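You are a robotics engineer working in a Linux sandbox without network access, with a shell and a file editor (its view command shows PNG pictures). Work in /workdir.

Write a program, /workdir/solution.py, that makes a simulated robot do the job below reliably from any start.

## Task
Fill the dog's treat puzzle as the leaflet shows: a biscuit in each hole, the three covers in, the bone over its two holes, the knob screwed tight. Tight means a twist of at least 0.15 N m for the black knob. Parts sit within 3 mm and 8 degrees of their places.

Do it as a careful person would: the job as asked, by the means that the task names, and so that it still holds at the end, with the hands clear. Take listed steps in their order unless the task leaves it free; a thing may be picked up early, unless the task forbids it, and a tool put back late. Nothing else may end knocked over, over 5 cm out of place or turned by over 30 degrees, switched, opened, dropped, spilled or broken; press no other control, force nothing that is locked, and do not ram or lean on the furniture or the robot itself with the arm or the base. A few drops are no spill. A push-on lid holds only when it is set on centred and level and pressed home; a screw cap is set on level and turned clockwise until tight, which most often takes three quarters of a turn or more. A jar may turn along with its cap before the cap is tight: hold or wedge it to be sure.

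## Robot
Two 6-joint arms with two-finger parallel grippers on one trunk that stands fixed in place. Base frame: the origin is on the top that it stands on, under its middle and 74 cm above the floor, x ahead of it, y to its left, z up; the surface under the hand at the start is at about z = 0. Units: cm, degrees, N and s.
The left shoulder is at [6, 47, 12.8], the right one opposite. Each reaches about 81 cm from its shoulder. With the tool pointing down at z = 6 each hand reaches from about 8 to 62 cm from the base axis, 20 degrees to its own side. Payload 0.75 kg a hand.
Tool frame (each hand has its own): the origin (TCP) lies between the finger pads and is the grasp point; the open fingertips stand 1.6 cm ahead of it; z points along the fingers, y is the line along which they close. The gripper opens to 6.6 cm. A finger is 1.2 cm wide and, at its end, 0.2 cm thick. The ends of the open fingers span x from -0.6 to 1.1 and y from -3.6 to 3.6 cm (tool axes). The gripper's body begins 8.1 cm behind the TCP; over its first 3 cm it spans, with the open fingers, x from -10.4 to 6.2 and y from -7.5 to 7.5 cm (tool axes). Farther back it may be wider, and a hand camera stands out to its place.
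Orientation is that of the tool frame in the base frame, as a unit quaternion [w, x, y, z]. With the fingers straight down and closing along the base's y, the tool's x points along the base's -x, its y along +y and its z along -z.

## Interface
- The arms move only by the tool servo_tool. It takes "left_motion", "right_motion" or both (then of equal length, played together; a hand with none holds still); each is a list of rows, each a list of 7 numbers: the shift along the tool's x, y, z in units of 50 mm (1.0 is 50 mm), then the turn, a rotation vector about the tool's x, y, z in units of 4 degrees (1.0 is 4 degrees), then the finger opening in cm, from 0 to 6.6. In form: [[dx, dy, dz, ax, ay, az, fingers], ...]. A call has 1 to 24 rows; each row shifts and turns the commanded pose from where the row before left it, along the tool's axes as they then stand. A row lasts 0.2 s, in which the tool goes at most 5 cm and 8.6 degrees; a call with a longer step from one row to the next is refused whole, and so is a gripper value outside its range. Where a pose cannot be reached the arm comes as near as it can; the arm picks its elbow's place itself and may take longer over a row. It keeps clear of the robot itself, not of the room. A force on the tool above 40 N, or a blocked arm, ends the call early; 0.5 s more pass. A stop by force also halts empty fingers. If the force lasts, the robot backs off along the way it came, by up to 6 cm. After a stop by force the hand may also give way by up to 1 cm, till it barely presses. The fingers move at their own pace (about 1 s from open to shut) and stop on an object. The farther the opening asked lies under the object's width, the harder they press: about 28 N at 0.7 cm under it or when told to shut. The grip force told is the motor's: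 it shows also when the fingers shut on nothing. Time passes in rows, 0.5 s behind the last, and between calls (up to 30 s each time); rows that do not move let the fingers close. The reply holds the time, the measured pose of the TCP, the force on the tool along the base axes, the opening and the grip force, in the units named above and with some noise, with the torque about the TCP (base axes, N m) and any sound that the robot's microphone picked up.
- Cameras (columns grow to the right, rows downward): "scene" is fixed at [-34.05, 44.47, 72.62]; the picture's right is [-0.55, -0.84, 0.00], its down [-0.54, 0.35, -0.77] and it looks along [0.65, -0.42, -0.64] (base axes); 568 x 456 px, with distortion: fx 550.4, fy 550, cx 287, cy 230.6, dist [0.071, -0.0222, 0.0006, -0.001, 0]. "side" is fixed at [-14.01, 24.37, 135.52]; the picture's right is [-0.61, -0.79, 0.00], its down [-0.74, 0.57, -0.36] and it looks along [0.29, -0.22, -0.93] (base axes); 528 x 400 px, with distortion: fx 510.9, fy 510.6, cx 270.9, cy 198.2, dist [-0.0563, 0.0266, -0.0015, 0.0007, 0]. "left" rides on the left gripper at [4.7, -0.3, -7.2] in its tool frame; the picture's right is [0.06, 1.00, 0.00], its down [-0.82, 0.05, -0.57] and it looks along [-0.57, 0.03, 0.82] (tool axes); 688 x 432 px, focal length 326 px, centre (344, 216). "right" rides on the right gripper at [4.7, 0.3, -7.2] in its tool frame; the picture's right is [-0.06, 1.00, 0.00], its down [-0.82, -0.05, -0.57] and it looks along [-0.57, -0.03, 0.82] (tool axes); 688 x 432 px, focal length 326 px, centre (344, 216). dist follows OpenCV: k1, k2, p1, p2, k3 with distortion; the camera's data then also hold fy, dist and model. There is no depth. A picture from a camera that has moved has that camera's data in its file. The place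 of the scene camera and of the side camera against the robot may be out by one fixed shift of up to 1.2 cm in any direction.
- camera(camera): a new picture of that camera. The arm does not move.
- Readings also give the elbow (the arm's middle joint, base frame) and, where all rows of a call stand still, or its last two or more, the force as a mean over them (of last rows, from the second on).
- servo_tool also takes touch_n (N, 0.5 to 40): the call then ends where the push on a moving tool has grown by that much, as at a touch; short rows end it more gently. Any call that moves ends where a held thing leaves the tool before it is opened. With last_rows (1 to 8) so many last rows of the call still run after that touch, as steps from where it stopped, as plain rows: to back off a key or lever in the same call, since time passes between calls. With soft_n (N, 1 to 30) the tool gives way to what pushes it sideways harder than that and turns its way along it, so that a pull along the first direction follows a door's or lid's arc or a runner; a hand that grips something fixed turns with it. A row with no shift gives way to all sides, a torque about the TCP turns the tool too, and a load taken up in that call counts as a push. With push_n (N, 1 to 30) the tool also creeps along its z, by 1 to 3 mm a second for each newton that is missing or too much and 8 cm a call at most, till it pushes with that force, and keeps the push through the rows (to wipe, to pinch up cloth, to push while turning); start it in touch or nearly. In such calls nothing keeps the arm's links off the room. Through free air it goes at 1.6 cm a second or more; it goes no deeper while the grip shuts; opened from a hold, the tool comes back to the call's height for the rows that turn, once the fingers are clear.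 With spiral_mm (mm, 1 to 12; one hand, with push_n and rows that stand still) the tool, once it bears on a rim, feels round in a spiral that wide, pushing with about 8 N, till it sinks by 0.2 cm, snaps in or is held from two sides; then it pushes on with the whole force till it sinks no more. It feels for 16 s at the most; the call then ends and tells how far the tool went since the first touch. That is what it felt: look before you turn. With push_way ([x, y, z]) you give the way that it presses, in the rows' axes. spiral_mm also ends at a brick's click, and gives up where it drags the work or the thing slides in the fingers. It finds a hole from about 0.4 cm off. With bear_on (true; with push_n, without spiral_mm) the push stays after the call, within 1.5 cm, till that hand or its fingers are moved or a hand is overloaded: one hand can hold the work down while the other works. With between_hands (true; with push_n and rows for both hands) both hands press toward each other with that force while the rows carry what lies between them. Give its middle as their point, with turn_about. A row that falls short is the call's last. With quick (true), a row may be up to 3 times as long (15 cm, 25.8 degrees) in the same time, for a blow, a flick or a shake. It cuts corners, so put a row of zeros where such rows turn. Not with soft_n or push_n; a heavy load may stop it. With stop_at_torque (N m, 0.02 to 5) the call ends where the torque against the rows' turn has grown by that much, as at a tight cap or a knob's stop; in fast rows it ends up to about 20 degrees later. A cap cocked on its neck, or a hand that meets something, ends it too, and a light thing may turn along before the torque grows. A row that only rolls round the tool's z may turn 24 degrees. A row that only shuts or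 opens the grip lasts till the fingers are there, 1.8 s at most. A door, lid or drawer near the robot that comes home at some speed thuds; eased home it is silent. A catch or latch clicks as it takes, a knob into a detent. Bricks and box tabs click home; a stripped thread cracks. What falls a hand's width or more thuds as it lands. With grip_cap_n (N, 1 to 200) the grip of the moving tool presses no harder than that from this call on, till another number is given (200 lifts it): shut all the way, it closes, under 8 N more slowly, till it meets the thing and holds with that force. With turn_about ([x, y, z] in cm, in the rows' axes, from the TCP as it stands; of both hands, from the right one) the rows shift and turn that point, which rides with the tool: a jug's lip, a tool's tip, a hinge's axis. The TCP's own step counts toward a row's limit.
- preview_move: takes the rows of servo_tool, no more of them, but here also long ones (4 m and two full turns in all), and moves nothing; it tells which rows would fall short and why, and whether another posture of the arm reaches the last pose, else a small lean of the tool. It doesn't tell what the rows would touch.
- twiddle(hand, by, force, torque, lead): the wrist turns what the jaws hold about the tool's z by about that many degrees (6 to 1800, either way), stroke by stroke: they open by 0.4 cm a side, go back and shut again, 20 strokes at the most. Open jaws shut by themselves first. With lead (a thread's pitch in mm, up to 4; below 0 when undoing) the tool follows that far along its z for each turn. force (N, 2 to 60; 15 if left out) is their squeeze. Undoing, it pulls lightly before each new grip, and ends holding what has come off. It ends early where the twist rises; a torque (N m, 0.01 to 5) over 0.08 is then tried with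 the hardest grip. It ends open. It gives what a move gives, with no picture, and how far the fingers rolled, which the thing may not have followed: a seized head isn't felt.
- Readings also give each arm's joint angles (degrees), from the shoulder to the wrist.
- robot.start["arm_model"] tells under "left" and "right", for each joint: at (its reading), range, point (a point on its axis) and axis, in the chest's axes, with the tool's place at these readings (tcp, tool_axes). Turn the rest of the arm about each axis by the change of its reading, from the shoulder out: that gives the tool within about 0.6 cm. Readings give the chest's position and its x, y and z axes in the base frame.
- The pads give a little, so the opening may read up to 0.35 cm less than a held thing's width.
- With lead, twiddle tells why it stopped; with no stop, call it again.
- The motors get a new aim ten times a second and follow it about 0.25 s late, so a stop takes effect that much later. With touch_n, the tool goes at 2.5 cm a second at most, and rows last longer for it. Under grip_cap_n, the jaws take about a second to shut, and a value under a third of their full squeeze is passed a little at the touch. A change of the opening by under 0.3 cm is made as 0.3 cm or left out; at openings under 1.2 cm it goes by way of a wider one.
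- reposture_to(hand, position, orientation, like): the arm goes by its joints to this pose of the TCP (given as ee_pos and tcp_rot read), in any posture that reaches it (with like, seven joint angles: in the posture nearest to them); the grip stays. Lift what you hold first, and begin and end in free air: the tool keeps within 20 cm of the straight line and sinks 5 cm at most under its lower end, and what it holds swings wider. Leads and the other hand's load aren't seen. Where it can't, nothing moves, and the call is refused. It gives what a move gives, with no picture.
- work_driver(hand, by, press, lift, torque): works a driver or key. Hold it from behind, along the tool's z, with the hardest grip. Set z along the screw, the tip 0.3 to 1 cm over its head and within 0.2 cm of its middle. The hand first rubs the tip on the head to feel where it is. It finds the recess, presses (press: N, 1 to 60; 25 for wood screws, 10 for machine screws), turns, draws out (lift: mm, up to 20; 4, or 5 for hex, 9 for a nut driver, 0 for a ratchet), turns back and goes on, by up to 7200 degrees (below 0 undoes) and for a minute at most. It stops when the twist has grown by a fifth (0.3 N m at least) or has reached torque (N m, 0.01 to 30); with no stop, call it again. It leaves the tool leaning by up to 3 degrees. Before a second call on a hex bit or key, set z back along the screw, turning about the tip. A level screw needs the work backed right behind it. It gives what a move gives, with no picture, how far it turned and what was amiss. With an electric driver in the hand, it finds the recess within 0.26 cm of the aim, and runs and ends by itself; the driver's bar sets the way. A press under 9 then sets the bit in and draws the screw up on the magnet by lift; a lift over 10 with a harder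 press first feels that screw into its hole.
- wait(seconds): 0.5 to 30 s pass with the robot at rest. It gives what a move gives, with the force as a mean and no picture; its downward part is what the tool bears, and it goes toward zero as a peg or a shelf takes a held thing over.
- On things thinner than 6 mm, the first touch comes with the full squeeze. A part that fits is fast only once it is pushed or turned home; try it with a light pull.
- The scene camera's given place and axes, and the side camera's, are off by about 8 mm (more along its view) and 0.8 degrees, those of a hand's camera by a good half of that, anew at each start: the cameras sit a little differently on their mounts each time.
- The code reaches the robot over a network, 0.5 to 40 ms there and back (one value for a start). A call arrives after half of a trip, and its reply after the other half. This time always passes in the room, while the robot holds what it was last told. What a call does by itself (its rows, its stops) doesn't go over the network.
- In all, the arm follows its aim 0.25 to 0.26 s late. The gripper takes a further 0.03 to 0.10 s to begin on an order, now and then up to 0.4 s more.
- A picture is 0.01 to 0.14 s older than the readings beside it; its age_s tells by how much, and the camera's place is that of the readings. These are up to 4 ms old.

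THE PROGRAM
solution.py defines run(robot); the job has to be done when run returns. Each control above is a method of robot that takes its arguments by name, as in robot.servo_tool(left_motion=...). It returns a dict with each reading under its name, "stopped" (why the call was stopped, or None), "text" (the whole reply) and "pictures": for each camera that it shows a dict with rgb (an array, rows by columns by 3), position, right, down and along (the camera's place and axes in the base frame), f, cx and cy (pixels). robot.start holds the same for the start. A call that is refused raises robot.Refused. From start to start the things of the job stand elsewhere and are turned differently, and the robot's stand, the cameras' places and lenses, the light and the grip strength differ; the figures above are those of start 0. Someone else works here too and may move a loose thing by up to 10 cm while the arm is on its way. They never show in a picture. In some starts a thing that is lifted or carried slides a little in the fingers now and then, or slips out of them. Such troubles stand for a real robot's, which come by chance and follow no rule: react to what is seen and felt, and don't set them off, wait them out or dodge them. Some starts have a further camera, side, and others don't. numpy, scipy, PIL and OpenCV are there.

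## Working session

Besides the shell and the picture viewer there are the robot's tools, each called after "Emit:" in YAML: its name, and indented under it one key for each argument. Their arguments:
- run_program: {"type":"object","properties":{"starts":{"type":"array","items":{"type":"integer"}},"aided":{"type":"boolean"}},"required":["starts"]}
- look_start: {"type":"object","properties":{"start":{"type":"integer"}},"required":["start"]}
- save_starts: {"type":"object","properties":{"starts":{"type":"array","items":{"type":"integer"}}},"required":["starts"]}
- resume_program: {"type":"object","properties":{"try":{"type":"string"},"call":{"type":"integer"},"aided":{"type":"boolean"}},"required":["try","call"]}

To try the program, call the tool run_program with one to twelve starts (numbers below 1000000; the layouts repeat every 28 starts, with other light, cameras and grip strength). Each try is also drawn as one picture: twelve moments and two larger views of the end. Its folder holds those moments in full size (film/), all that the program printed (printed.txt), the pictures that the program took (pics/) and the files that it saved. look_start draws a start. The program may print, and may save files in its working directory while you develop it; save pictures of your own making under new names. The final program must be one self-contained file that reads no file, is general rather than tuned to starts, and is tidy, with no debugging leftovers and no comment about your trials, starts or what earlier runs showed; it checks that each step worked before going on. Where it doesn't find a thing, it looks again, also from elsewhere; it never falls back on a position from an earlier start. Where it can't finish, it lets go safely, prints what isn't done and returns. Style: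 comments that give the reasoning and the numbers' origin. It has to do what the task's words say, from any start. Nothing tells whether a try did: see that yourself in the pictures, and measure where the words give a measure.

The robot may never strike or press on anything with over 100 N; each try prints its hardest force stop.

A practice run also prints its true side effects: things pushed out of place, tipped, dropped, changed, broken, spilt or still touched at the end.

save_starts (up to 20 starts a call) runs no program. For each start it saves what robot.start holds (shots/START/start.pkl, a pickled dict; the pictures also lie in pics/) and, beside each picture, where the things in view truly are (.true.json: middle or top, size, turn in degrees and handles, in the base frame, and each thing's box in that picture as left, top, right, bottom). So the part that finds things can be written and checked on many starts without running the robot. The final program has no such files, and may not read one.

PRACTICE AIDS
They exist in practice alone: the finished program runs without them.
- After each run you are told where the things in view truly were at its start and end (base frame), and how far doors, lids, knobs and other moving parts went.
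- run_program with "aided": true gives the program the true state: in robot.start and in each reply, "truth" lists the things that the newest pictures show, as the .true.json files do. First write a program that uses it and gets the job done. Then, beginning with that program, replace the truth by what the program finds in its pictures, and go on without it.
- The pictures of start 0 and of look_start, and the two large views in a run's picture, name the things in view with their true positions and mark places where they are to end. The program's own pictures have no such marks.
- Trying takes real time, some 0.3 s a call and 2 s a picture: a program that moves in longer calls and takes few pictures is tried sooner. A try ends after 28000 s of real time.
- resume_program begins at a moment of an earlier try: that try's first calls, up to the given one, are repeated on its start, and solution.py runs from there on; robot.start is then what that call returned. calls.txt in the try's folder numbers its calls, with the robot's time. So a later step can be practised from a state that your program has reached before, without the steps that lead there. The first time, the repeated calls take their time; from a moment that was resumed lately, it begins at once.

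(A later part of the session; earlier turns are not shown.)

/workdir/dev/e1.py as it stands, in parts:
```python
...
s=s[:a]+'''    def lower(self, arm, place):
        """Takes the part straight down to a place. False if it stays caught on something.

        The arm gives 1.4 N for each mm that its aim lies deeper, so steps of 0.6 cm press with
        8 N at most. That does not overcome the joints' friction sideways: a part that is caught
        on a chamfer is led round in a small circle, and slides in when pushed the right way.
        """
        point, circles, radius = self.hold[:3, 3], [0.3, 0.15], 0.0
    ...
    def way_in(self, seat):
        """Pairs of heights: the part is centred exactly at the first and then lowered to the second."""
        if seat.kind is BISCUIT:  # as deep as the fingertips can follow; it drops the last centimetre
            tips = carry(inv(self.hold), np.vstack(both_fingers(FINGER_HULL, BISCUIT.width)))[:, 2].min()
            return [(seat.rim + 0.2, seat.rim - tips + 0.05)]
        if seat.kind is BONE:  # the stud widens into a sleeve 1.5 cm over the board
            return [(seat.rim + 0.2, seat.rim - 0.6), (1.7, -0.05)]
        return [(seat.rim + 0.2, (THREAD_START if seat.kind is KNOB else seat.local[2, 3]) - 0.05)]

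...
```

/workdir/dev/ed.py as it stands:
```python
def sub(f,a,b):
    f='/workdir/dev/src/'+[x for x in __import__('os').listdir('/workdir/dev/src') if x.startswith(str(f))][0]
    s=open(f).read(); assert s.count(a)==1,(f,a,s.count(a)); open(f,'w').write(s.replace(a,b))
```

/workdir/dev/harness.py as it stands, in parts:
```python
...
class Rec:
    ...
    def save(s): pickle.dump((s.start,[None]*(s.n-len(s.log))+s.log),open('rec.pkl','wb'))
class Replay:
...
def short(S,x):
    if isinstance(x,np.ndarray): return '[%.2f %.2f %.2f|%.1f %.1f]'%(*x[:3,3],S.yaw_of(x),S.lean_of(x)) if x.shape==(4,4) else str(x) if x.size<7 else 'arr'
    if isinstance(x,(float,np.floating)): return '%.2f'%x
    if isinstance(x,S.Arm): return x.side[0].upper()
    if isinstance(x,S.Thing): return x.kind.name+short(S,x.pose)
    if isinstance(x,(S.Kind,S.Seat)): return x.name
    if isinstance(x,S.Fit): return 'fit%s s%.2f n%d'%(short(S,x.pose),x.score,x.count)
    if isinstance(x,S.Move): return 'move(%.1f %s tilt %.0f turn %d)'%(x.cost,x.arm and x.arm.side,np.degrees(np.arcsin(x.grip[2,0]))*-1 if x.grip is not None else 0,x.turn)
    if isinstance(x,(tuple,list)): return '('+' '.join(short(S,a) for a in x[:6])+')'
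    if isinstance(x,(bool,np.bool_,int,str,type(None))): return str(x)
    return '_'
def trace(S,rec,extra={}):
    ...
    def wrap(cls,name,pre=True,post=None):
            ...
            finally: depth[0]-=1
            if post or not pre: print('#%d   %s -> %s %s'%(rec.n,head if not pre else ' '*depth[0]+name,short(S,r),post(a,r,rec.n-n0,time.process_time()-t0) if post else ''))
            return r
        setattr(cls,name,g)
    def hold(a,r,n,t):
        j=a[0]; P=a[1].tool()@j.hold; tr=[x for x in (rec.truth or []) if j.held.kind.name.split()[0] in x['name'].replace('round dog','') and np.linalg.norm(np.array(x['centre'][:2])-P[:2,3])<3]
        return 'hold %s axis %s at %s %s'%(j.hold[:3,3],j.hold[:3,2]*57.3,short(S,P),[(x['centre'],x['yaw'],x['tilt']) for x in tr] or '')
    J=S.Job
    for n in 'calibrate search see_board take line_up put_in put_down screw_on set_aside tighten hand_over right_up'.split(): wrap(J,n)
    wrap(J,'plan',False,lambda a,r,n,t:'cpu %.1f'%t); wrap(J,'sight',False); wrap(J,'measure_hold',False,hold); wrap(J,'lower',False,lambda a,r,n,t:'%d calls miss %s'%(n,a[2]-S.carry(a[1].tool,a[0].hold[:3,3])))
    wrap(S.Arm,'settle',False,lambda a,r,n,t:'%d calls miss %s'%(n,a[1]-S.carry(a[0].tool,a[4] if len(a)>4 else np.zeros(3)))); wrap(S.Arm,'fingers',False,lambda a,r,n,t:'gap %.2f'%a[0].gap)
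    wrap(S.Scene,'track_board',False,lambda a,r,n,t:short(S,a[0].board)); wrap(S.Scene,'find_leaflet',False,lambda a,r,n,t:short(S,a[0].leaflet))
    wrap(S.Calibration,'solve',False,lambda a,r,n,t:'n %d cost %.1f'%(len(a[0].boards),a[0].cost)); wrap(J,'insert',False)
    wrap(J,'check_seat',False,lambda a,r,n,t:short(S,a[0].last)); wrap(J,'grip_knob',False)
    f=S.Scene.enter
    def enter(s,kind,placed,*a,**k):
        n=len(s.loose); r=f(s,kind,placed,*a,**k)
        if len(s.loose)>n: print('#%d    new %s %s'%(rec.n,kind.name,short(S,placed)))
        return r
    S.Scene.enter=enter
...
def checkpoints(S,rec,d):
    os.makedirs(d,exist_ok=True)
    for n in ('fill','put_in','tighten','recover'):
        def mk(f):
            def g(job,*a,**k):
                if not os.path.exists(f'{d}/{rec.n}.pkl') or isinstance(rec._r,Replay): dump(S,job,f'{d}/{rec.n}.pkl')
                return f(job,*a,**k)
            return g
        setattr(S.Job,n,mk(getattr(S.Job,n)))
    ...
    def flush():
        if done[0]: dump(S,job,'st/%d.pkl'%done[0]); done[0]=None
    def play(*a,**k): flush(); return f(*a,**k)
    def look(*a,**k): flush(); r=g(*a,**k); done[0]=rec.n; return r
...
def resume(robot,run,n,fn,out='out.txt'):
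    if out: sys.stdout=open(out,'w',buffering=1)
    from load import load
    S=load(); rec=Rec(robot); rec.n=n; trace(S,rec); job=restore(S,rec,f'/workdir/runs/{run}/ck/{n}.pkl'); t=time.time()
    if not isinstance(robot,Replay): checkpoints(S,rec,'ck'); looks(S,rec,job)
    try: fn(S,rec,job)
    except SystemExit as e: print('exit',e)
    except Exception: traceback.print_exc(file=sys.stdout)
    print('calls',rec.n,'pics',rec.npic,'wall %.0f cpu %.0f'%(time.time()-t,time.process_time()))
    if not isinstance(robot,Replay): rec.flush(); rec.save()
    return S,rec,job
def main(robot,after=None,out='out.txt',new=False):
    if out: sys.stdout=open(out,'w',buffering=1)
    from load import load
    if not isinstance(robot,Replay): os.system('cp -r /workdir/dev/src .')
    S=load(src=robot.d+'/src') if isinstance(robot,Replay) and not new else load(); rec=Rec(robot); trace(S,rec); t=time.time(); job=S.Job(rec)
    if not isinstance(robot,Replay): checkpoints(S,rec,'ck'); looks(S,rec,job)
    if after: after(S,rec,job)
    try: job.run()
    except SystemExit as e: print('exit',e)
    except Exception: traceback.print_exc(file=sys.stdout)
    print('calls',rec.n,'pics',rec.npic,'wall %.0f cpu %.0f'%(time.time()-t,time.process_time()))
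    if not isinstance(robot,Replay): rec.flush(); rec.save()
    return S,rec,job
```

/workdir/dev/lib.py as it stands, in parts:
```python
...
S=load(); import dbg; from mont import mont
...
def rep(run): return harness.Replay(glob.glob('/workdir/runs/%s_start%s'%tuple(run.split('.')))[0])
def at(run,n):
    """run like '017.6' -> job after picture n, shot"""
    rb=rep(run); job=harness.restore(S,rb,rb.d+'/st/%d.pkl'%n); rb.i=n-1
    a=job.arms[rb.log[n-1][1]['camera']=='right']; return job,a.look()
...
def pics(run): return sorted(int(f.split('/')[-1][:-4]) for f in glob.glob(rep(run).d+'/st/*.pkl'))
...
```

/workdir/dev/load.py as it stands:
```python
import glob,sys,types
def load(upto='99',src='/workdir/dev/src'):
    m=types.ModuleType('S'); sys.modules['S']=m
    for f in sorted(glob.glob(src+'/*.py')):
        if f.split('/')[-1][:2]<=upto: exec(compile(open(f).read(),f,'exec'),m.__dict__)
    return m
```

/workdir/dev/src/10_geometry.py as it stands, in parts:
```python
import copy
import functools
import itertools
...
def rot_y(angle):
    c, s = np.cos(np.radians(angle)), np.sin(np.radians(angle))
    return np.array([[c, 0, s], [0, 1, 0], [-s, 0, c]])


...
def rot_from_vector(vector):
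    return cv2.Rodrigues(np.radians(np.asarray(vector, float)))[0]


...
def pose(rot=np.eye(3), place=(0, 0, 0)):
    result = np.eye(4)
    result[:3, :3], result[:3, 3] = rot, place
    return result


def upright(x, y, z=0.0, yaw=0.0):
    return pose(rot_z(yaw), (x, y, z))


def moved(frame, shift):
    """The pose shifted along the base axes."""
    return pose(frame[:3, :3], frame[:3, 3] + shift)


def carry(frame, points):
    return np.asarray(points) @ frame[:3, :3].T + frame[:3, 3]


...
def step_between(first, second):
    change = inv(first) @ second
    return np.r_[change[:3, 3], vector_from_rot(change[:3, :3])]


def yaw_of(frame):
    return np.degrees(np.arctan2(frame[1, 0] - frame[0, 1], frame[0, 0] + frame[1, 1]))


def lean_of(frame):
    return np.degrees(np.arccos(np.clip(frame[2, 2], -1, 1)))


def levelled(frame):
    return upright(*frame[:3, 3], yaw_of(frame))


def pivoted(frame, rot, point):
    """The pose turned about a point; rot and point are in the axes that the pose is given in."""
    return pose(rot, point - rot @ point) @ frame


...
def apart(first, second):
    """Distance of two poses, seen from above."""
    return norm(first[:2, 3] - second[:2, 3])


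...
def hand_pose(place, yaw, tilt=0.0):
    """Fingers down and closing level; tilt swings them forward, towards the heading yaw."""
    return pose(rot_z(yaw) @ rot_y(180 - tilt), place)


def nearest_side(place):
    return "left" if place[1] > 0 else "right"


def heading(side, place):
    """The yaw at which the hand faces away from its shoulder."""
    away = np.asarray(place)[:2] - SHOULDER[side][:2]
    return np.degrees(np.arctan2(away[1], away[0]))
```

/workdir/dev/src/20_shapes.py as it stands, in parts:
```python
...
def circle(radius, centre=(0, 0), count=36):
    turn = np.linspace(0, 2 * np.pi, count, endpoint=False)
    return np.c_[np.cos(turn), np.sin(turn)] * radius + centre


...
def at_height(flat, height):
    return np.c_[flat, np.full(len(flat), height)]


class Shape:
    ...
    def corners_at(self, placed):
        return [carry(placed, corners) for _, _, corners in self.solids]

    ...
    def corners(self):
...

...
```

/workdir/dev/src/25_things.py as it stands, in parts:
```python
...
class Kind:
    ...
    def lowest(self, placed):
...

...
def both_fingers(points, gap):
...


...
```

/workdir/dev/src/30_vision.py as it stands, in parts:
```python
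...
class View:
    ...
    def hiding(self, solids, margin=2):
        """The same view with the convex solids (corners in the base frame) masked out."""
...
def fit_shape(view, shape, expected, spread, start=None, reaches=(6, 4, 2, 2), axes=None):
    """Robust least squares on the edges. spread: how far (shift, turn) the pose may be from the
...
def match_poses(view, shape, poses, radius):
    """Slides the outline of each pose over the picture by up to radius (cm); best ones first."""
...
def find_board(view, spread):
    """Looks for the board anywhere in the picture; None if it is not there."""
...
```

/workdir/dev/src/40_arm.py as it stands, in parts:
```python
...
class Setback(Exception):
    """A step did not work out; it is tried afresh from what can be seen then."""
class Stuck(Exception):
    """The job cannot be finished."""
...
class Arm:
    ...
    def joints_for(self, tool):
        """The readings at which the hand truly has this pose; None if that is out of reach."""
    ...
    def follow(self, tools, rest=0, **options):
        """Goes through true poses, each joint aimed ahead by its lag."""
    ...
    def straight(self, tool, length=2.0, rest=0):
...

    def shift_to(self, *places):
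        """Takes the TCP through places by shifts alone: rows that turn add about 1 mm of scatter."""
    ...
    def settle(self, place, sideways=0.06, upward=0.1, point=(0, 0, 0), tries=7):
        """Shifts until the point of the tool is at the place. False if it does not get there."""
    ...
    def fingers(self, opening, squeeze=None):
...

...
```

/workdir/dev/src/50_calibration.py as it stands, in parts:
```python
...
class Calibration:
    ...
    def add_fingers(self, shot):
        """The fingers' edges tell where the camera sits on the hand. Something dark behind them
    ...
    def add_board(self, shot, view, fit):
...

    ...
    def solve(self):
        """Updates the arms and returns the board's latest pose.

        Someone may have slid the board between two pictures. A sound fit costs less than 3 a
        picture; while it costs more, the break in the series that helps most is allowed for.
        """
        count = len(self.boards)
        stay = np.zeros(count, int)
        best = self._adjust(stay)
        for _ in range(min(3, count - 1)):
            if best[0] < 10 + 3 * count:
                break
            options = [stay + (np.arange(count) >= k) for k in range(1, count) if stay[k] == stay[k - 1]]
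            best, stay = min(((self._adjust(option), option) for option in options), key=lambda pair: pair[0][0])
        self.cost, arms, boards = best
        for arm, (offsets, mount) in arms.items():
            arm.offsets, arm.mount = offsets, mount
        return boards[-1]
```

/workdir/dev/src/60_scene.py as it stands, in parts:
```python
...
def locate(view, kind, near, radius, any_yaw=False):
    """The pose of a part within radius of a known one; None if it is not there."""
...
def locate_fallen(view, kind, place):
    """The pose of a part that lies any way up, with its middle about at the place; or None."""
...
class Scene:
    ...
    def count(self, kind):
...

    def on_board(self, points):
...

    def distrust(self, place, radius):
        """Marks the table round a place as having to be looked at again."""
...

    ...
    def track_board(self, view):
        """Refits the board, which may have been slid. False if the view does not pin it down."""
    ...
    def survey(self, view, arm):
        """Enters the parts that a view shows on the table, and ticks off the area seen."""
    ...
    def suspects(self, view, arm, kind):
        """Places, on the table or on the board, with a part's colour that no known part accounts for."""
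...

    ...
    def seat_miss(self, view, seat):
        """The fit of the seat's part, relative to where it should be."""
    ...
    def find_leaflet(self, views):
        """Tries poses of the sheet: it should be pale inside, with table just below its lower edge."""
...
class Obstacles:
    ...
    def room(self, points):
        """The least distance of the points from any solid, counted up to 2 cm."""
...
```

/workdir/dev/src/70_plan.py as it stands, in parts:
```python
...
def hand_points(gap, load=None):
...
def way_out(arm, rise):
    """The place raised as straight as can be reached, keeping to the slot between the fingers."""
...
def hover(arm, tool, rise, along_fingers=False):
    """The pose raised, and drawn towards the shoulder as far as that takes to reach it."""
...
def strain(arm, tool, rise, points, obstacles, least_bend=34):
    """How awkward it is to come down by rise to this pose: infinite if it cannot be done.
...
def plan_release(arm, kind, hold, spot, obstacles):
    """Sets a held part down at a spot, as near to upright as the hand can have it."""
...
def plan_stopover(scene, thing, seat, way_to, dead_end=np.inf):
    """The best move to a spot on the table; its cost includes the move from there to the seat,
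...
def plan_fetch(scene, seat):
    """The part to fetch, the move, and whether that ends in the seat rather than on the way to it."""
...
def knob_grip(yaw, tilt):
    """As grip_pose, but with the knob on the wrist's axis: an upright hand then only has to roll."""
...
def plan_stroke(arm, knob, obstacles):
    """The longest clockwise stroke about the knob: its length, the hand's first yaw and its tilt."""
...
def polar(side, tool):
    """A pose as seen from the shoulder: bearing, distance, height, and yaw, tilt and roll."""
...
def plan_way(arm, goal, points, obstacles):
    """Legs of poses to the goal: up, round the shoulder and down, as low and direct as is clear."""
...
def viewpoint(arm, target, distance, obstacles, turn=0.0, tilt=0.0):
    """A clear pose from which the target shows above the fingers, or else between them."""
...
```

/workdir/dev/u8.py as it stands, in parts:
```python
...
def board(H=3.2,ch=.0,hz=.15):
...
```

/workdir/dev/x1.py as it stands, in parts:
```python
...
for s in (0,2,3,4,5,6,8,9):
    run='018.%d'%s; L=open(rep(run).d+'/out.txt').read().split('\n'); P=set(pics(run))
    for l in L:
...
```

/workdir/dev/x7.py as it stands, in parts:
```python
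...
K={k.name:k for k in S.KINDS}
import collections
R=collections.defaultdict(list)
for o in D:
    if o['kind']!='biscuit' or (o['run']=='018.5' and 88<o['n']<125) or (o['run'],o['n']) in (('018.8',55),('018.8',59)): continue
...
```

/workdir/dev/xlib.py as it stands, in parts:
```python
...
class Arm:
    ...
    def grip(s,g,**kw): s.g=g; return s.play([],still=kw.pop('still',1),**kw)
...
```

```bash
cd /workdir/dev; export OMP_NUM_THREADS=1; cat > src/80_job.py <<'E'
# ---------------------------------------------------------------------------
# The job.
# ---------------------------------------------------------------------------

# Views of the board for calibration: distance, turn and tilt of the hand.
CALIBRATION_VIEWS = ((24, 0, 0), (22, 50, 18), (22, -50, 18), (17, -20, -12), (15, 70, 0), (13, 0, 22), (12, -65, 0))
OUTLOOKS = ((-30, 22), (-65, 5), (0, 10), (-70, 25), (-45, -10))  # yaw and tilt of the left hand

TIGHT = 0.15  # N m
ATTEMPTS = 12  # at each step, handing over and retaking included


def sits(seat, miss, least_score):
    """A cover that is caught on its rim leans by 9 degrees, or else lies 0.65 cm too high."""
    lean = 15 if seat.kind is BISCUIT else 5
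    return (miss.score > least_score and norm(miss.pose[:2, 3]) < 0.5 and miss.pose[2, 3] < 0.5
            and lean_of(miss.pose) < lean and abs(yaw_of(miss.pose)) < 7)


class Job:
    def __init__(self, robot):
        self.arms = [Arm(robot, side) for side in SHOULDER]
        self.scene = Scene(self.arms)
        self.holder = self.held = self.hold = None  # an arm, the part in its hand, and its pose in the tool frame
        self.lost = None  # a kind of part and the place at which it left the fingers
        self.calibrations = 0
        self.calibrated = self.tight = self.inspected = False

    # ----- getting about -----

    def go(self, arm, goal, rest=0):
        load = carry(self.hold, self.held.kind.shape.corners()[::3]) if arm is self.holder else None
        points = hand_points(max(arm.opening, arm.gap), load)
        legs = plan_way(arm, goal, points, self.scene.obstacles(arm, near_margin=0.8))
        for leg in legs:
            arm.follow(leg, rest if leg is legs[-1] else 0)

    def park(self, arm):
        """Out of the other arm's way, over the hand's own end of the table."""
        goal = hand_pose(SHOULDER[arm.side] * (1, 0.94, 0) + (32, 0, 18), 0)
        if apart(arm.tool, goal) > 4:
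            self.go(arm, goal)

    def travel(self, arm, goal, rest=1):
        for other in self.arms:
            if other is not arm:
                self.park(other)
        self.go(arm, goal, rest)

    def look_from(self, arm, tool):
        """A picture from a pose, or None if the arm does not get there."""
        if arm is not self.holder:
            arm.opening = OPEN
        try:
            self.travel(arm, tool, rest=2)
        except Setback:
            if self.holder is not None:
                raise
            return None
        return arm.look()

    def look_at(self, target, distance, turn=0.0, tilt=0.0, arm=None):
        arm = arm or next(arm for arm in self.arms if arm.side == nearest_side(target))
        tool = viewpoint(arm, target, distance, self.scene.obstacles(arm, with_other_arm=False), turn, tilt)
        return None if tool is None else self.look_from(arm, tool)

    # ----- getting to know the arms and the table -----

    def calibrate(self):
        scene, calibration, shots = self.scene, Calibration(self.arms), []
        self.calibrations += 1

        def use(shot):
            if shot is None:
                return
            shots.append(shot)
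            calibration.add_fingers(shot)
            view = shot.view()
            if scene.leaflet is None:
                scene.find_leaflet([view])
            fit = find_board(view, [3, 3, 2, 5, 5, 5])
            if fit is not None:
                calibration.add_board(shot, view, fit)
                scene.board = calibration.solve()

        for arm in self.arms:
            self.park(arm)
        for arm in self.arms[::1 if self.calibrations % 2 else -1]:
            # First a look across the table from well back, for the leaflet and the board.
            sign = np.sign(SHOULDER[arm.side][1])
            for yaw, tilt in OUTLOOKS:
                use(self.look_from(arm, hand_pose((26, 20 * sign, 26), yaw * sign, tilt)))
                if calibration.boards and scene.leaflet is not None:
                    break
            if not calibration.boards:
                raise Setback("the board is not to be seen")
            for distance, turn, tilt in CALIBRATION_VIEWS:
                use(self.look_at(scene.board[:3, 3], distance, turn, tilt, arm))
            arm.fingers(2.5)
            calibration.add_fingers(arm.look())
        scene.board = calibration.solve()
        if not calibration.is_sound() and self.calibrations < 3:
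            raise Setback("the pictures of the board do not agree")
        self.calibrated, scene.doubt = True, 0.0
        views = [shot.view() for shot in shots]
        scene.find_leaflet(views)
        for shot, view in zip(shots, views):
            scene.survey(view, shot.arm)

    def see_board(self, arm):
        """Finds the board again after it was not where it was expected."""
        for distance, turn in ((22, 0), (30, 45), (30, -45)):
            shot = self.look_at(self.scene.board[:3, 3], distance, turn, arm=arm)
            if shot is not None and self.scene.track_board(self.without_load(shot)):
                return
        raise Setback("the board is not to be seen")

    def search(self, kind, near, rounds=3):
        """Looks over the table, from near outwards, until one more part of the kind shows.
        The first round looks for parts that stand as they should, unless one is known to have fallen."""
        scene = self.scene
        known = scene.count(kind)
        for number, turn in enumerate((0, 60, -60)[:rounds]):
            if number:
                scene.unseen[:] = True
            examined = []
            while scene.unseen.any():
                spots = scene.spots[scene.unseen]
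                first = spots[np.argmin(norm(spots[:, :2] - near[:2], axis=1))]
                scene.unseen &= norm(scene.spots - first, axis=1) > 5
                shot = self.look_at(spots[norm(spots - first, axis=1) < 16].mean(0), 26, turn)
                if shot is None:
                    continue
                view = shot.view()
                scene.track_board(view)
                scene.survey(view, shot.arm)
                for place in scene.suspects(view, shot.arm, kind) if number or kind in scene.fallen else ():
                    if scene.count(kind) == known and all(norm(place - old) > 2 for old in examined):
                        examined.append(place)
                        self.examine(kind, place, turn)
                if scene.count(kind) > known:
                    return True
        return False

    def examine(self, kind, place, turn):
        """A close look at what may be a fallen part, which may even have fallen into a seat."""
        scene, shot = self.scene, self.look_at(place, 12, turn)
        if shot is None:
            return
        view = shot.view()
        scene.track_board(view)
        for seat in scene.seats:
            near = norm((scene.board @ seat.local)[:2, 3] - place[:2]) < 3
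            if seat.kind is kind and near and not seat.filled and sits(seat, scene.seat_miss(view, seat), 0.6):
                seat.filled = True
                scene.fallen.discard(kind)
                return
        for patch in scene.suspects(view, shot.arm, kind):
            found = locate_fallen(view, kind, patch) if norm((patch - place)[:2]) < 2 + kind.radius else None
            if found is not None:
                scene.enter(kind, found)
                scene.fallen.discard(kind)
                return

    def lose(self, kind, place):
        self.lost = kind, place
        self.scene.fallen.add(kind)

    # ----- taking a part -----

    def sight(self, arm, thing, radius):
        """Measures a part's place afresh. Raises a setback if it has gone or been moved."""
        scene, view = self.scene, arm.look().view()
        found = locate(view, thing.kind, thing.pose, radius, any_yaw=radius > 1)
        if found is None:
            scene.loose.remove(thing)
            scene.distrust(thing.pose[:3, 3], 16)
            if lean_of(thing.pose) > 1 or scene.on_board(thing.pose[:3, 3]):
                self.lose(thing.kind, thing.pose[:3, 3])
        if found is None or radius > 1:
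            scene.survey(view, arm)
        if found is None:
            raise Setback(f"the {thing.kind.name} is not where it was")
        scene.enter(thing.kind, found)

    def take(self, arm, thing, grip):
        kind, scene = thing.kind, self.scene
        arm.opening = OPEN
        self.travel(arm, hover(arm, thing.pose @ grip, CARRY_HEIGHT + 1 - kind.tips, along_fingers=True))
        self.sight(arm, thing, 2.0)
        opening = kind.width + 2 * SIDE_ROOM
        if strain(arm, thing.pose @ grip, 1.5, hand_points(opening), scene.obstacles(arm, but=thing), 0) == np.inf:
            raise Setback(f"there is no room to grip the {kind.name} this way")
        arm.opening = opening
        above = carry(thing.pose, kind.shape.corners())[:, 2].max() - carry(thing.pose @ grip, PAD)[2]
        arm.straight(hover(arm, thing.pose @ grip, above + 1.9, along_fingers=True), rest=1)
        self.sight(arm, thing, 0.8)
        pads = carry(thing.pose @ grip, PAD)
        arm.settle(pads + 0.5 * UP, 0.15, 0.3, PAD, tries=2)
        if not arm.settle(pads, 0.08, 0.1, PAD) and norm(pads - carry(arm.tool, PAD)) > 0.25:
            raise Setback(f"the fingers did not get round the {kind.name}")
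        arm.fingers(0, kind.squeeze)
        self.holder, self.held, self.hold = arm, thing, inv(arm.tool) @ thing.pose
        scene.loose.remove(thing)
        self.check_grip()
        arm.shift_to(arm.tool[:3, 3] + 1.2 * UP)
        arm.straight(hover(arm, arm.tool, max(CARRY_HEIGHT - 0.7 - kind.lowest(thing.pose), 3)))
        self.check_grip()

    def gripping(self):
        """The pads give by up to 0.35 cm."""
        return -0.55 < self.holder.gap - self.held.kind.width < 0.25

    def check_grip(self):
        if not self.gripping():
            raise Setback(f"the {self.held.kind.name} is not in the fingers")

    # ----- setting it down -----

    def without_load(self, shot):
        view = shot.view()
        return view if self.held is None else view.hiding(self.held.kind.shape.corners_at(shot.tool() @ self.hold), 6)

    def measure_hold(self, shot):
        """Finds how the part now sits in the fingers. It may slide and pivot between the pads,
        but they keep its axis in the plane midway between them."""
        kind, tool, view = self.held.kind, shot.tool(), shot.view()
        gripped = carry(self.hold, (kind.tips + 0.4) * UP)
        square = rot_from_vector(np.degrees(np.cross(self.hold[:3, 2], self.hold[:3, 2] * (1, 0, 1))))
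        hold = moved(pivoted(self.hold, square, gripped), (0, -gripped[1], 0))
        spread = [0.5, 0.04, 0.5, 0.7, 6, 6 if kind in RECESSES and kind.period else 1.5]

        def fit_from(start):
            return fit_shape(view, kind.shape, start, spread, axes=tool[:3, :3])

        best = fit_from(tool @ hold)
        if best.score < 0.7:
            poses = [tool @ moved(pivoted(hold, rot_y(angle), gripped), (0, 0, out))
                     for angle in range(-60, 61, 12) for out in (0, 0.5)]
            starts = []
            for start in match_poses(view, kind.shape, poses, 1.2)[:8]:
                aside = carry(inv(tool) @ start, (kind.tips + 0.4) * UP)[1]
                starts.append(moved(start, -aside * tool[:3, 1]))
            best = max([best, *map(fit_from, starts)], key=lambda fit: fit.count * fit.score)
        if best.score < 0.5:
            return False
        self.hold = inv(tool) @ best.pose
        return True

    def look_with_load(self, arm):
        """Measures the held part and the board in one picture. False if the board was not found."""
        shot = arm.look()
        self.check_grip()
        if not self.measure_hold(shot):
            raise Setback(f"the {self.held.kind.name} cannot be made out in the fingers")
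        return self.scene.track_board(self.without_load(shot))

    def over_seat(self, seat, turn, height):
        return self.scene.board @ upright(*seat.local[:2, 3], height, turn)

    def line_up(self, arm, seat, turn):
        """Brings the part to just over its seat, level and turned to fit."""
        wanted = functools.partial(self.over_seat, seat, turn)
        for _ in range(4):
            goal = wanted(0)
            self.travel(arm, hover(arm, goal @ inv(self.hold), CARRY_HEIGHT + 0.5 - BOARD_TOP), rest=2)
            if not self.look_with_load(arm):
                self.see_board(arm)
            elif apart(goal, wanted(0)) < 1.0:
                break
        else:
            raise Setback("the board keeps moving")
        height = max(seat.rim, 0) + 0.7
        arm.straight(wanted(height + 0.6) @ inv(self.hold))
        for _ in range(5):
            arm.settle(wanted(height)[:3, 3], 0.1, 0.2, self.hold[:3, 3], tries=3)
            self.look_with_load(arm)
            miss = step_between(wanted(height), arm.tool @ self.hold)
            if norm(miss[3:5]) > 1.5 or (abs(miss[5]) > 1.0 and seat.kind.period):
                arm.straight(wanted(height + 0.4) @ inv(self.hold))
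            elif norm(miss[:2]) < 0.25:
                return
        raise Setback(f"the {seat.kind.name} could not be lined up")

    def lower(self, arm, place, circles=()):
        """Takes the part straight down to a place. False if it stays caught on something.

        Friction in the joints reads as up to 5 N on the way down, and the arm gives 1.4 N for
        each mm, so short steps keep a touch under the 8 N at which a cover pivots in the fingers.
        A part that is caught is led round circles, and slides in when it is pushed the right way.
        """
        point, circles, limit = self.hold[:3, 3], list(circles), max(6.5, arm.force[2] + 2.5)
        for _ in range(30):
            short, caught = place - carry(arm.tool, point), arm.force[2] > limit
            if short[2] > (-0.3 if caught else -0.15):
                return True
            if caught and not circles:
                break
            goal = arm.tool[:3, 3] + (*short[:2], -0.05 if caught else max(short[2], -0.35))
            arm.shift_to(*(goal + at_height(circle(circles.pop(0), count=8), 0) if caught else ()), goal)
        return False

    def way_in(self, seat):
        """Pairs of heights: the part is centred exactly at the first and then lowered to the second."""
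        if seat.kind is BISCUIT:  # as deep as the fingertips can follow; it drops the last centimetre
            tips = carry(inv(self.hold), np.vstack(both_fingers(FINGER_HULL, BISCUIT.width)))[:, 2].min()
            return [(seat.rim + 0.2, seat.rim - tips + 0.05)]
        if seat.kind is BONE:  # the stud widens into a sleeve 1.5 cm over the board
            return [(seat.rim + 0.2, seat.rim - 0.6), (1.7, -0.05)]
        return [(seat.rim + 0.2, (THREAD_START if seat.kind is KNOB else seat.local[2, 3]) - 0.05)]

    def insert(self, arm, seat, turn):
        wanted = functools.partial(self.over_seat, seat, turn)
        for over, down in self.way_in(seat):
            arm.settle(wanted(over)[:3, 3], 0.1 if seat.kind is BISCUIT else 0.06, 0.12, self.hold[:3, 3], tries=8)
            if not self.lower(arm, wanted(down)[:3, 3], circles=(0.2, 0.3, 0.45)):
                return False
        return True

    def release(self):
        self.holder = self.held = self.hold = None

    def withdraw(self, arm):
        """Up off a part, and on to where it shows above the open fingers."""
        place = way_out(arm, 2.5)
        if place is not None:
            arm.shift_to(place)
        arm.opening = OPEN
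        arm.straight(hover(arm, arm.tool, 5 if place is None else 2.5, along_fingers=True), rest=2)

    def put_in(self, arm, seat, turn):
        kind, scene = seat.kind, self.scene
        for _ in range(3):
            self.line_up(arm, seat, turn)
            if self.insert(arm, seat, turn):
                break
            arm.settle(self.over_seat(seat, turn, max(seat.rim, 0) + 1.0)[:3, 3], 0.5, 0.4, self.hold[:3, 3], tries=3)
        else:
            raise Setback(f"the {seat.name} does not go in")
        self.check_grip()
        placed = arm.tool @ self.hold
        self.release()
        self.lose(kind, placed[:3, 3])  # until it has been seen to sit
        if kind is KNOB:  # a quarter turn starts the thread
            self.stroke(arm, placed, 100, stop_at_torque=TIGHT)
        arm.fingers(kind.width + (0.5 if kind is BISCUIT else 1.0))
        self.withdraw(arm)
        if not self.check_seat(arm.look().view(), seat):
            raise Setback(f"the {seat.name} does not sit right")
        self.lost = None
        scene.fallen.discard(kind)

    def check_seat(self, view, seat):
        seat.filled = True  # the board is looked for with the part on it
        self.scene.track_board(view)
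        seat.filled = sits(seat, self.scene.seat_miss(view, seat), 0.35)
        return seat.filled

    def put_down(self, arm, goal):
        scene, kind = self.scene, self.held.kind
        self.travel(arm, hover(arm, goal @ inv(self.hold), CARRY_HEIGHT + 0.5), rest=2)
        shot = arm.look()
        self.check_grip()
        known = self.measure_hold(shot)
        view = self.without_load(shot)
        scene.track_board(view)
        scene.survey(view, arm)
        if scene.obstacles(arm, near_margin=0.3).room(carry(goal, kind.shape.corners())) < 0:
            raise Setback(f"the place for the {kind.name} is not free")
        arm.straight(moved(goal, (1.2 if known else 2.5) * UP) @ inv(self.hold))
        self.lower(arm, goal[:3, 3] - 0.05 * UP)
        placed = arm.tool @ self.hold
        self.release()
        self.lose(kind, placed[:3, 3])  # until it has been seen to stand
        arm.fingers(kind.width + 1.0)
        self.withdraw(arm)
        found = locate(arm.look().view(), kind, levelled(goal), 1.0) if known and lean_of(goal) < 20 else None
        if found is not None:
            scene.enter(kind, found)
            self.lost = None
            scene.fallen.discard(kind)

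    def set_aside(self, arm):
        """Puts the held part on the table, to take it afresh."""
        scene, thing = self.scene, self.held
        thing.pose = arm.tool @ self.hold
        seat = next(seat for seat in scene.seats if seat.kind is thing.kind and not seat.filled)
        obstacles = scene.obstacles(arm, with_other_arm=False)
        move = plan_stopover(scene, thing, seat, lambda spot: plan_release(arm, thing.kind, self.hold, spot, obstacles), 20)
        if move.cost == np.inf:
            raise Setback(f"there is no place to put the {thing.kind.name} down")
        self.put_down(arm, move.goal)

    def fill(self, seat):
        """One move of a part towards the seat."""
        scene, kind = self.scene, seat.kind
        if not any(thing.kind is kind for thing in scene.loose):
            if not self.search(kind, scene.board[:3, 3]):
                raise Stuck(f"no {kind.name} is to be seen")
            return
        thing, move, direct = plan_fetch(scene, seat)
        if move.cost == np.inf:  # what is known may be out of date
            scene.loose.remove(thing)
            self.lose(kind, thing.pose[:3, 3])
            raise Setback(f"no arm can bring the {kind.name} to its place")
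        self.take(move.arm, thing, move.grip)
        if direct:
            self.put_in(move.arm, seat, move.turn)
        elif move.goal is None:
            self.set_aside(move.arm)
        else:
            self.put_down(move.arm, move.goal @ upright(0, 0, 0, move.turn))

    # ----- the knob -----

    def stroke(self, arm, knob, angle, step=7.5, **options):
        """Turns the hand clockwise about the knob's axis, following the thread. False at a torque stop."""
        about = upright(*knob[:3, 3])
        hand = inv(about) @ arm.tool
        turns = np.linspace(0, angle, int(np.ceil(angle / step)) + 1)[1:]
        tools = [about @ upright(0, 0, -PITCH * turn / 360, -turn) @ hand for turn in turns]
        tools = list(itertools.takewhile(lambda tool: arm.joints_for(moved(tool, 0.5 * UP)) is not None, tools))
        return not tools or arm.follow(tools, learn=False, **options)

    def sight_knob(self, arm, knob, radius):
        view = arm.look().view()
        found = locate(view, KNOB, knob, radius)
        if found is None:
            self.scene.seats[-1].filled = False
            self.lose(KNOB, knob[:3, 3])
            raise Setback("the knob is not where it was")
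        return upright(*found[:3, 3])

    def wind_back(self, arm, knob):
        """Takes the open hand to the start of a stroke. Returns the knob as seen, and the stroke's length."""
        length, yaw, tilt = plan_stroke(arm, knob, self.scene.obstacles(arm))
        if length < 30:
            raise Setback("there is no room to turn the knob")
        now = polar(arm.side, arm.tool)[3] + heading(arm.side, knob[:3, 3])
        arm.shift_to(arm.tool[:3, 3] + 0.3 * UP)
        arm.follow([moved(knob_grip(turned, tilt), knob[:3, 3] + 0.4 * UP)
                    for turned in np.linspace(now, yaw, int(abs(yaw - now) / 7.5) + 2)], rest=1)
        knob = self.sight_knob(arm, knob, 0.4)
        arm.settle(carry(knob @ knob_grip(yaw, tilt), PAD), 0.1, 0.15, PAD, tries=6)
        return knob, length

    def twist(self, arm, knob, steps, enough=np.inf):
        """Turns on in short steps until the wrist reads enough; returns the mean of the last readings."""
        torques = []
        while len(torques) < steps and (len(torques) < 3 or np.mean(torques[-3:]) < enough):
            self.stroke(arm, knob, 5, step=2.5)
            torques.append(arm.torque[2])
        return np.mean(torques[-3:])

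    def tighten(self):
        """Screws the knob down stroke by stroke, and then twists it until the wrist shows it to be tight."""
        scene, opening = self.scene, KNOB.width + 2 * SIDE_ROOM
        knob = scene.board @ upright(*STUD, (THREAD_START + BONE.height) / 2)
        strokes = {arm: plan_stroke(arm, knob, scene.obstacles(arm, with_other_arm=False)) for arm in self.arms}
        arm = max(self.arms, key=lambda arm: strokes[arm][0] - 4 * strokes[arm][2] - apart(arm.tool, knob))
        _, yaw, tilt = strokes[arm]
        arm.opening = opening
        self.travel(arm, hover(arm, moved(knob_grip(yaw, tilt), knob[:3, 3]), 4, along_fingers=True), rest=2)
        knob = self.sight_knob(arm, knob, 1.0)
        arm.straight(moved(knob_grip(yaw, tilt), knob[:3, 3] + 0.5 * UP), length=1.0)
        is_down = False
        for _ in range(60):  # it takes 6 turns, and a stroke is 40 to 320 degrees
            knob, length = self.wind_back(arm, knob)
            idle = self.twist(arm, knob, 3) if is_down else 0.0  # the wrist's own friction, about 0.1 N m
            arm.fingers(0, KNOB.squeeze)
            if arm.gap < KNOB.width - 0.55:
                raise Setback("the knob is not in the fingers")
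            if is_down:
                # A stop by torque lets the hand spring back, so the last twist is made without one.
                # Twice the twist that is asked for covers the readings' scatter; the pads slip at about 0.4 N m.
                self.tight = self.twist(arm, knob, 10, idle + 2 * TIGHT) > idle + 1.4 * TIGHT
                is_down = False
            elif self.stroke(arm, knob, length, stop_at_torque=TIGHT):
                knob = moved(knob, -PITCH * length / 360 * UP)
            else:
                is_down = True
            arm.fingers(opening)
            if self.tight:
                break
        self.withdraw(arm)
        if not self.tight or knob[2, 3] > scene.board[2, 3] + BONE.height + 0.3:
            self.tight = False
            raise Setback("the knob does not come down tight on the bone")

    # ----- the steps -----

    def inspect(self):
        """A last look at the covers and the bone, from a second side where one seems amiss."""
        scene = self.scene
        doubtful = [seat for seat in scene.seats if seat.kind not in (BISCUIT, KNOB)]
        for turn in (0, 50, -50):
            shot = self.look_at(scene.board[:3, 3], 18, turn) if doubtful else None
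            if shot is not None and scene.track_board(view := shot.view()):
                doubtful = [seat for seat in doubtful if not sits(seat, scene.seat_miss(view, seat), 0.35)]
        for seat in doubtful:
            seat.filled = False
            if seat.kind is BONE:
                raise Stuck("the bone has turned under the knob")
            self.lose(seat.kind, (scene.board @ seat.local)[:3, 3])
        self.inspected = not doubtful

    def free_hands(self):
        """Sets a held part down, or notes where it was lost, and takes low hands up."""
        if self.holder is not None:
            arm, kind = self.holder, self.held.kind
            arm.play([], 6, learn=False)  # empty fingers need a second to shut
            if self.gripping():
                if kind.lowest(arm.tool @ self.hold) < CARRY_HEIGHT - 1.5 and (place := way_out(arm, 3)) is not None:
                    arm.shift_to(place)
                self.set_aside(arm)
            else:
                self.lose(kind, arm.tool[:3, 3])
                self.release()
        for arm in self.arms:
            if arm.opening == 0:
                arm.fingers(min(arm.gap + 1.0, OPEN))
            if arm.opening < OPEN and arm.tool[2, 3] < CARRY_HEIGHT + 3:
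                self.withdraw(arm)

    def find_lost(self):
        """A fallen part is looked for at once, as it may lie in the way."""
        kind, place = self.lost
        self.scene.distrust(place, 25)
        self.search(kind, place, rounds=1)
        self.lost = None

    def steps_left(self):
        """What is still to do, as (name, action), in order."""
        steps = [] if self.calibrated else [("finding the board", self.calibrate)]
        steps += [(seat.name, functools.partial(self.fill, seat)) for seat in self.scene.seats if not seat.filled]
        steps += [] if self.tight else [("screwing the knob tight", self.tighten)]
        return steps + ([] if self.inspected else [("the last check", self.inspect)])

    def work(self):
        attempts = collections.Counter()
        while steps := self.steps_left():
            name, action = steps[0]
            attempts[name] += 1
            if attempts[name] > ATTEMPTS:
                raise Stuck(f"{ATTEMPTS} attempts did not do it")
            try:
                self.free_hands()
                if self.lost is not None:
                    self.find_lost()
                else:
                    action()
            except Setback as setback:
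                print(f"{name}: {setback}")

    def finish(self):
        for action in [self.free_hands] * 3 + [functools.partial(self.park, arm) for arm in self.arms]:
            try:
                action()
            except Setback as setback:
                print(f"clearing the hands: {setback}")


def run(robot):
    job = Job(robot)
    try:
        job.work()
        print("Done: all parts sit in their places and the knob is tight.")
    except Stuck as reason:
        print(f"Giving up, as {reason}. Not done: {', '.join(name for name, _ in job.steps_left())}.")
    finally:
        job.finish()
E
python - <<'E'
from ed import sub
sub(10,'import copy\n','import collections\nimport copy\n')
sub(50,'''        return boards[-1]''','''        return boards[-1]

    def is_sound(self):
        seen = all(sum(shot.arm is arm for shot, _, _ in self.boards) >= 4 and (arm, True) in self.fingers
                   for arm in self.arms)
        return seen and self.cost < 20 + 3.5 * len(self.boards)''')
s=open('harness.py').read()
s=s.replace("'calibrate search see_board take line_up put_in put_down screw_on set_aside tighten hand_over right_up'","'calibrate search see_board take line_up put_in put_down set_aside tighten examine inspect find_lost'")
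s=s.replace("wrap(J,'plan',False,lambda a,r,n,t:'cpu %.1f'%t);","wrap(S,'plan_fetch',False,lambda a,r,n,t:'cpu %.1f'%t); wrap(S,'locate_fallen',False,lambda a,r,n,t:'cpu %.1f'%t); wrap(J,'twist',False);")
s=s.replace("wrap(J,'check_seat',False,lambda a,r,n,t:short(S,a[0].last)); wrap(J,'grip_knob',False)","wrap(J,'check_seat',False); wrap(S.Scene,'seat_miss',False); wrap(J,'wind_back',False)")
s=s.replace("'%d calls miss %s'%(n,a[2]-S.carry(a[1].tool,a[0].hold[:3,3]))","'%d calls miss %s F %s'%(n,a[2]-S.carry(a[1].tool,a[0].hold[:3,3]),a[1].force)")
s=s.replace("('fill','put_in','tighten','recover')","('fill','put_in','tighten','free_hands')")
s=s.replace("""    try: job.run()
""","""    S.Job=lambda r:job
    try: S.run(rec)
""").replace("""    except SystemExit as e: print('exit',e)
    except Exception: traceback.print_exc(file=sys.stdout)
    print('calls',rec.n,'pics',rec.npic,'wall %.0f cpu %.0f'%(time.time()-t,time.process_time()))
    if not isinstance(robot,Replay): rec.flush(); rec.save()
    return S,rec,job
""","""    except SystemExit as e: print('exit',e)
    except Exception: traceback.print_exc(file=sys.stdout)
    print('calls',rec.n,'pics',rec.npic,'wall %.0f cpu %.0f'%(time.time()-t,time.process_time()))
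    if not isinstance(robot,Replay): rec.flush(); rec.save()
    return S,rec,job
""")
s=s.replace("    S.Job=lambda r:job\n","    S.Job.__new__=lambda c,*a:job if a else object.__new__(c); S.Job.__init__=lambda s,r:None\n")
s=s.replace("x.arm and x.arm.side,np.degrees(np.arcsin(x.grip[2,0]))*-1 if x.grip is not None else 0,x.turn)","x.arm and x.arm.side,np.degrees(np.arcsin(x.grip[2,0]))*-1 if x.grip is not None else 0,x.turn)+short(S,x.goal)")
open('harness.py','w').write(s)
E
cat > y1.py <<'E'
# seat checks on recorded pictures: positives and negatives
from lib import *
import re,collections
R=collections.defaultdict(list)
for s in (0,2,3,4,5,6,8,9):
    run='018.%d'%s; L=open(rep(run).d+'/out.txt').read().split('\n'); P=set(pics(run))
    for l in L:
        m=re.match(r'#(\d+) +check_seat _ ([a-z ]+) ->',l)
        if not m or int(m[1]) not in P: continue
        job,sh=at(run,int(m[1])); v=sh.view(); sc=job.scene
        st=[x for x in sc.seats if x.name==m[2] and x.filled]
        if not st: print('unfilled',run,l[:120]); continue
        f=sc.seat_miss(v,st[-1]); R[st[-1].kind.name].append([f.score,np.linalg.norm(f.pose[:2,3]),f.pose[2,3],S.lean_of(f.pose),abs(S.yaw_of(f.pose)),S.sits(st[-1],f,.35)])
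        for x in sc.seats:
            if not x.filled:
                f=sc.seat_miss(v,x)
                if f.count: R['empty '+x.kind.name].append([f.score,np.linalg.norm(f.pose[:2,3]),f.pose[2,3],S.lean_of(f.pose),f.count,S.sits(x,f,.35)])
for k,v in sorted(R.items()): v=np.array(v,float); print('%-22s'%k,len(v),'min',v.min(0),'med',np.median(v,0),'max',v.max(0),v[:,5].sum())
E
python y1.py
```

```text
biscuit                35 min [ 0.59  0.02 -0.57  0.78  0.    1.  ] med [ 0.91  0.08 -0.08  3.03  0.    1.  ] max [1.   0.3  0.37 5.76 0.01 1.  ] 35.0
bone                   6 min [ 0.74  0.02 -0.17  0.36  0.    1.  ] med [ 0.92  0.03 -0.06  0.45  0.01  1.  ] max [0.94 0.08 0.02 0.94 0.13 1.  ] 6.0
empty biscuit          53 min [ 0.09  0.03 -0.29  0.3   5.    0.  ] med [ 0.24  0.11  0.14  2.23 13.    0.  ] max [ 0.66  0.33  0.63  6.81 27.    1.  ] 15.0
empty bone             33 min [ 0.04  0.01 -0.56  0.35  6.    0.  ] med [ 0.07  0.11 -0.01  3.27  9.    0.  ] max [ 0.24  0.22  0.18 13.85 26.    0.  ] 0.0
empty knob             14 min [ 0.05  0.01 -0.28  0.95  5.    0.  ] med [ 0.1   0.09 -0.07  2.35  9.    0.  ] max [ 0.2   0.24  0.2   7.92 17.    0.  ] 0.0
empty round cover      8 min [ 0.17  0.02 -0.51  1.33 17.    0.  ] med [ 0.18  0.07  0.25  2.25 19.5   0.  ] max [ 0.23  0.14  0.63  7.29 26.    0.  ] 0.0
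empty square cover     24 min [ 0.1   0.01 -0.72  0.37  6.    0.  ] med [ 0.17  0.09 -0.02  2.03 14.    0.  ] max [ 0.26  0.16  0.38  4.58 24.    0.  ] 0.0
empty triangle cover   25 min [ 0.08  0.01 -0.69  0.39  4.    0.  ] med [ 0.15  0.06 -0.05  1.52 14.    0.  ] max [ 0.24  0.21  0.23  6.66 26.    0.  ] 0.0
knob                   5 min [ 0.83  0.04 -0.24  0.23  0.    1.  ] med [ 0.83  0.09 -0.08  0.31  0.    1.  ] max [ 0.92  0.2  -0.03  0.54  0.    1.  ] 5.0
round cover            7 min [0.74 0.02 0.04 0.55 0.   1.  ] med [0.83 0.08 0.18 1.49 0.   1.  ] max [0.93 0.15 0.33 2.22 0.   1.  ] 7.0
square cover           7 min [0.74 0.04 0.1  0.31 0.04 0.  ] med [0.87 0.11 0.39 1.19 0.23 1.  ] max [0.94 0.22 0.65 2.24 1.27 1.  ] 6.0
triangle cover         7 min [0.71 0.05 0.24 0.67 0.02 0.  ] med [0.84 0.15 0.31 1.52 0.28 1.  ] max [0.89 0.19 0.76 1.93 0.86 1.  ] 5.0
```

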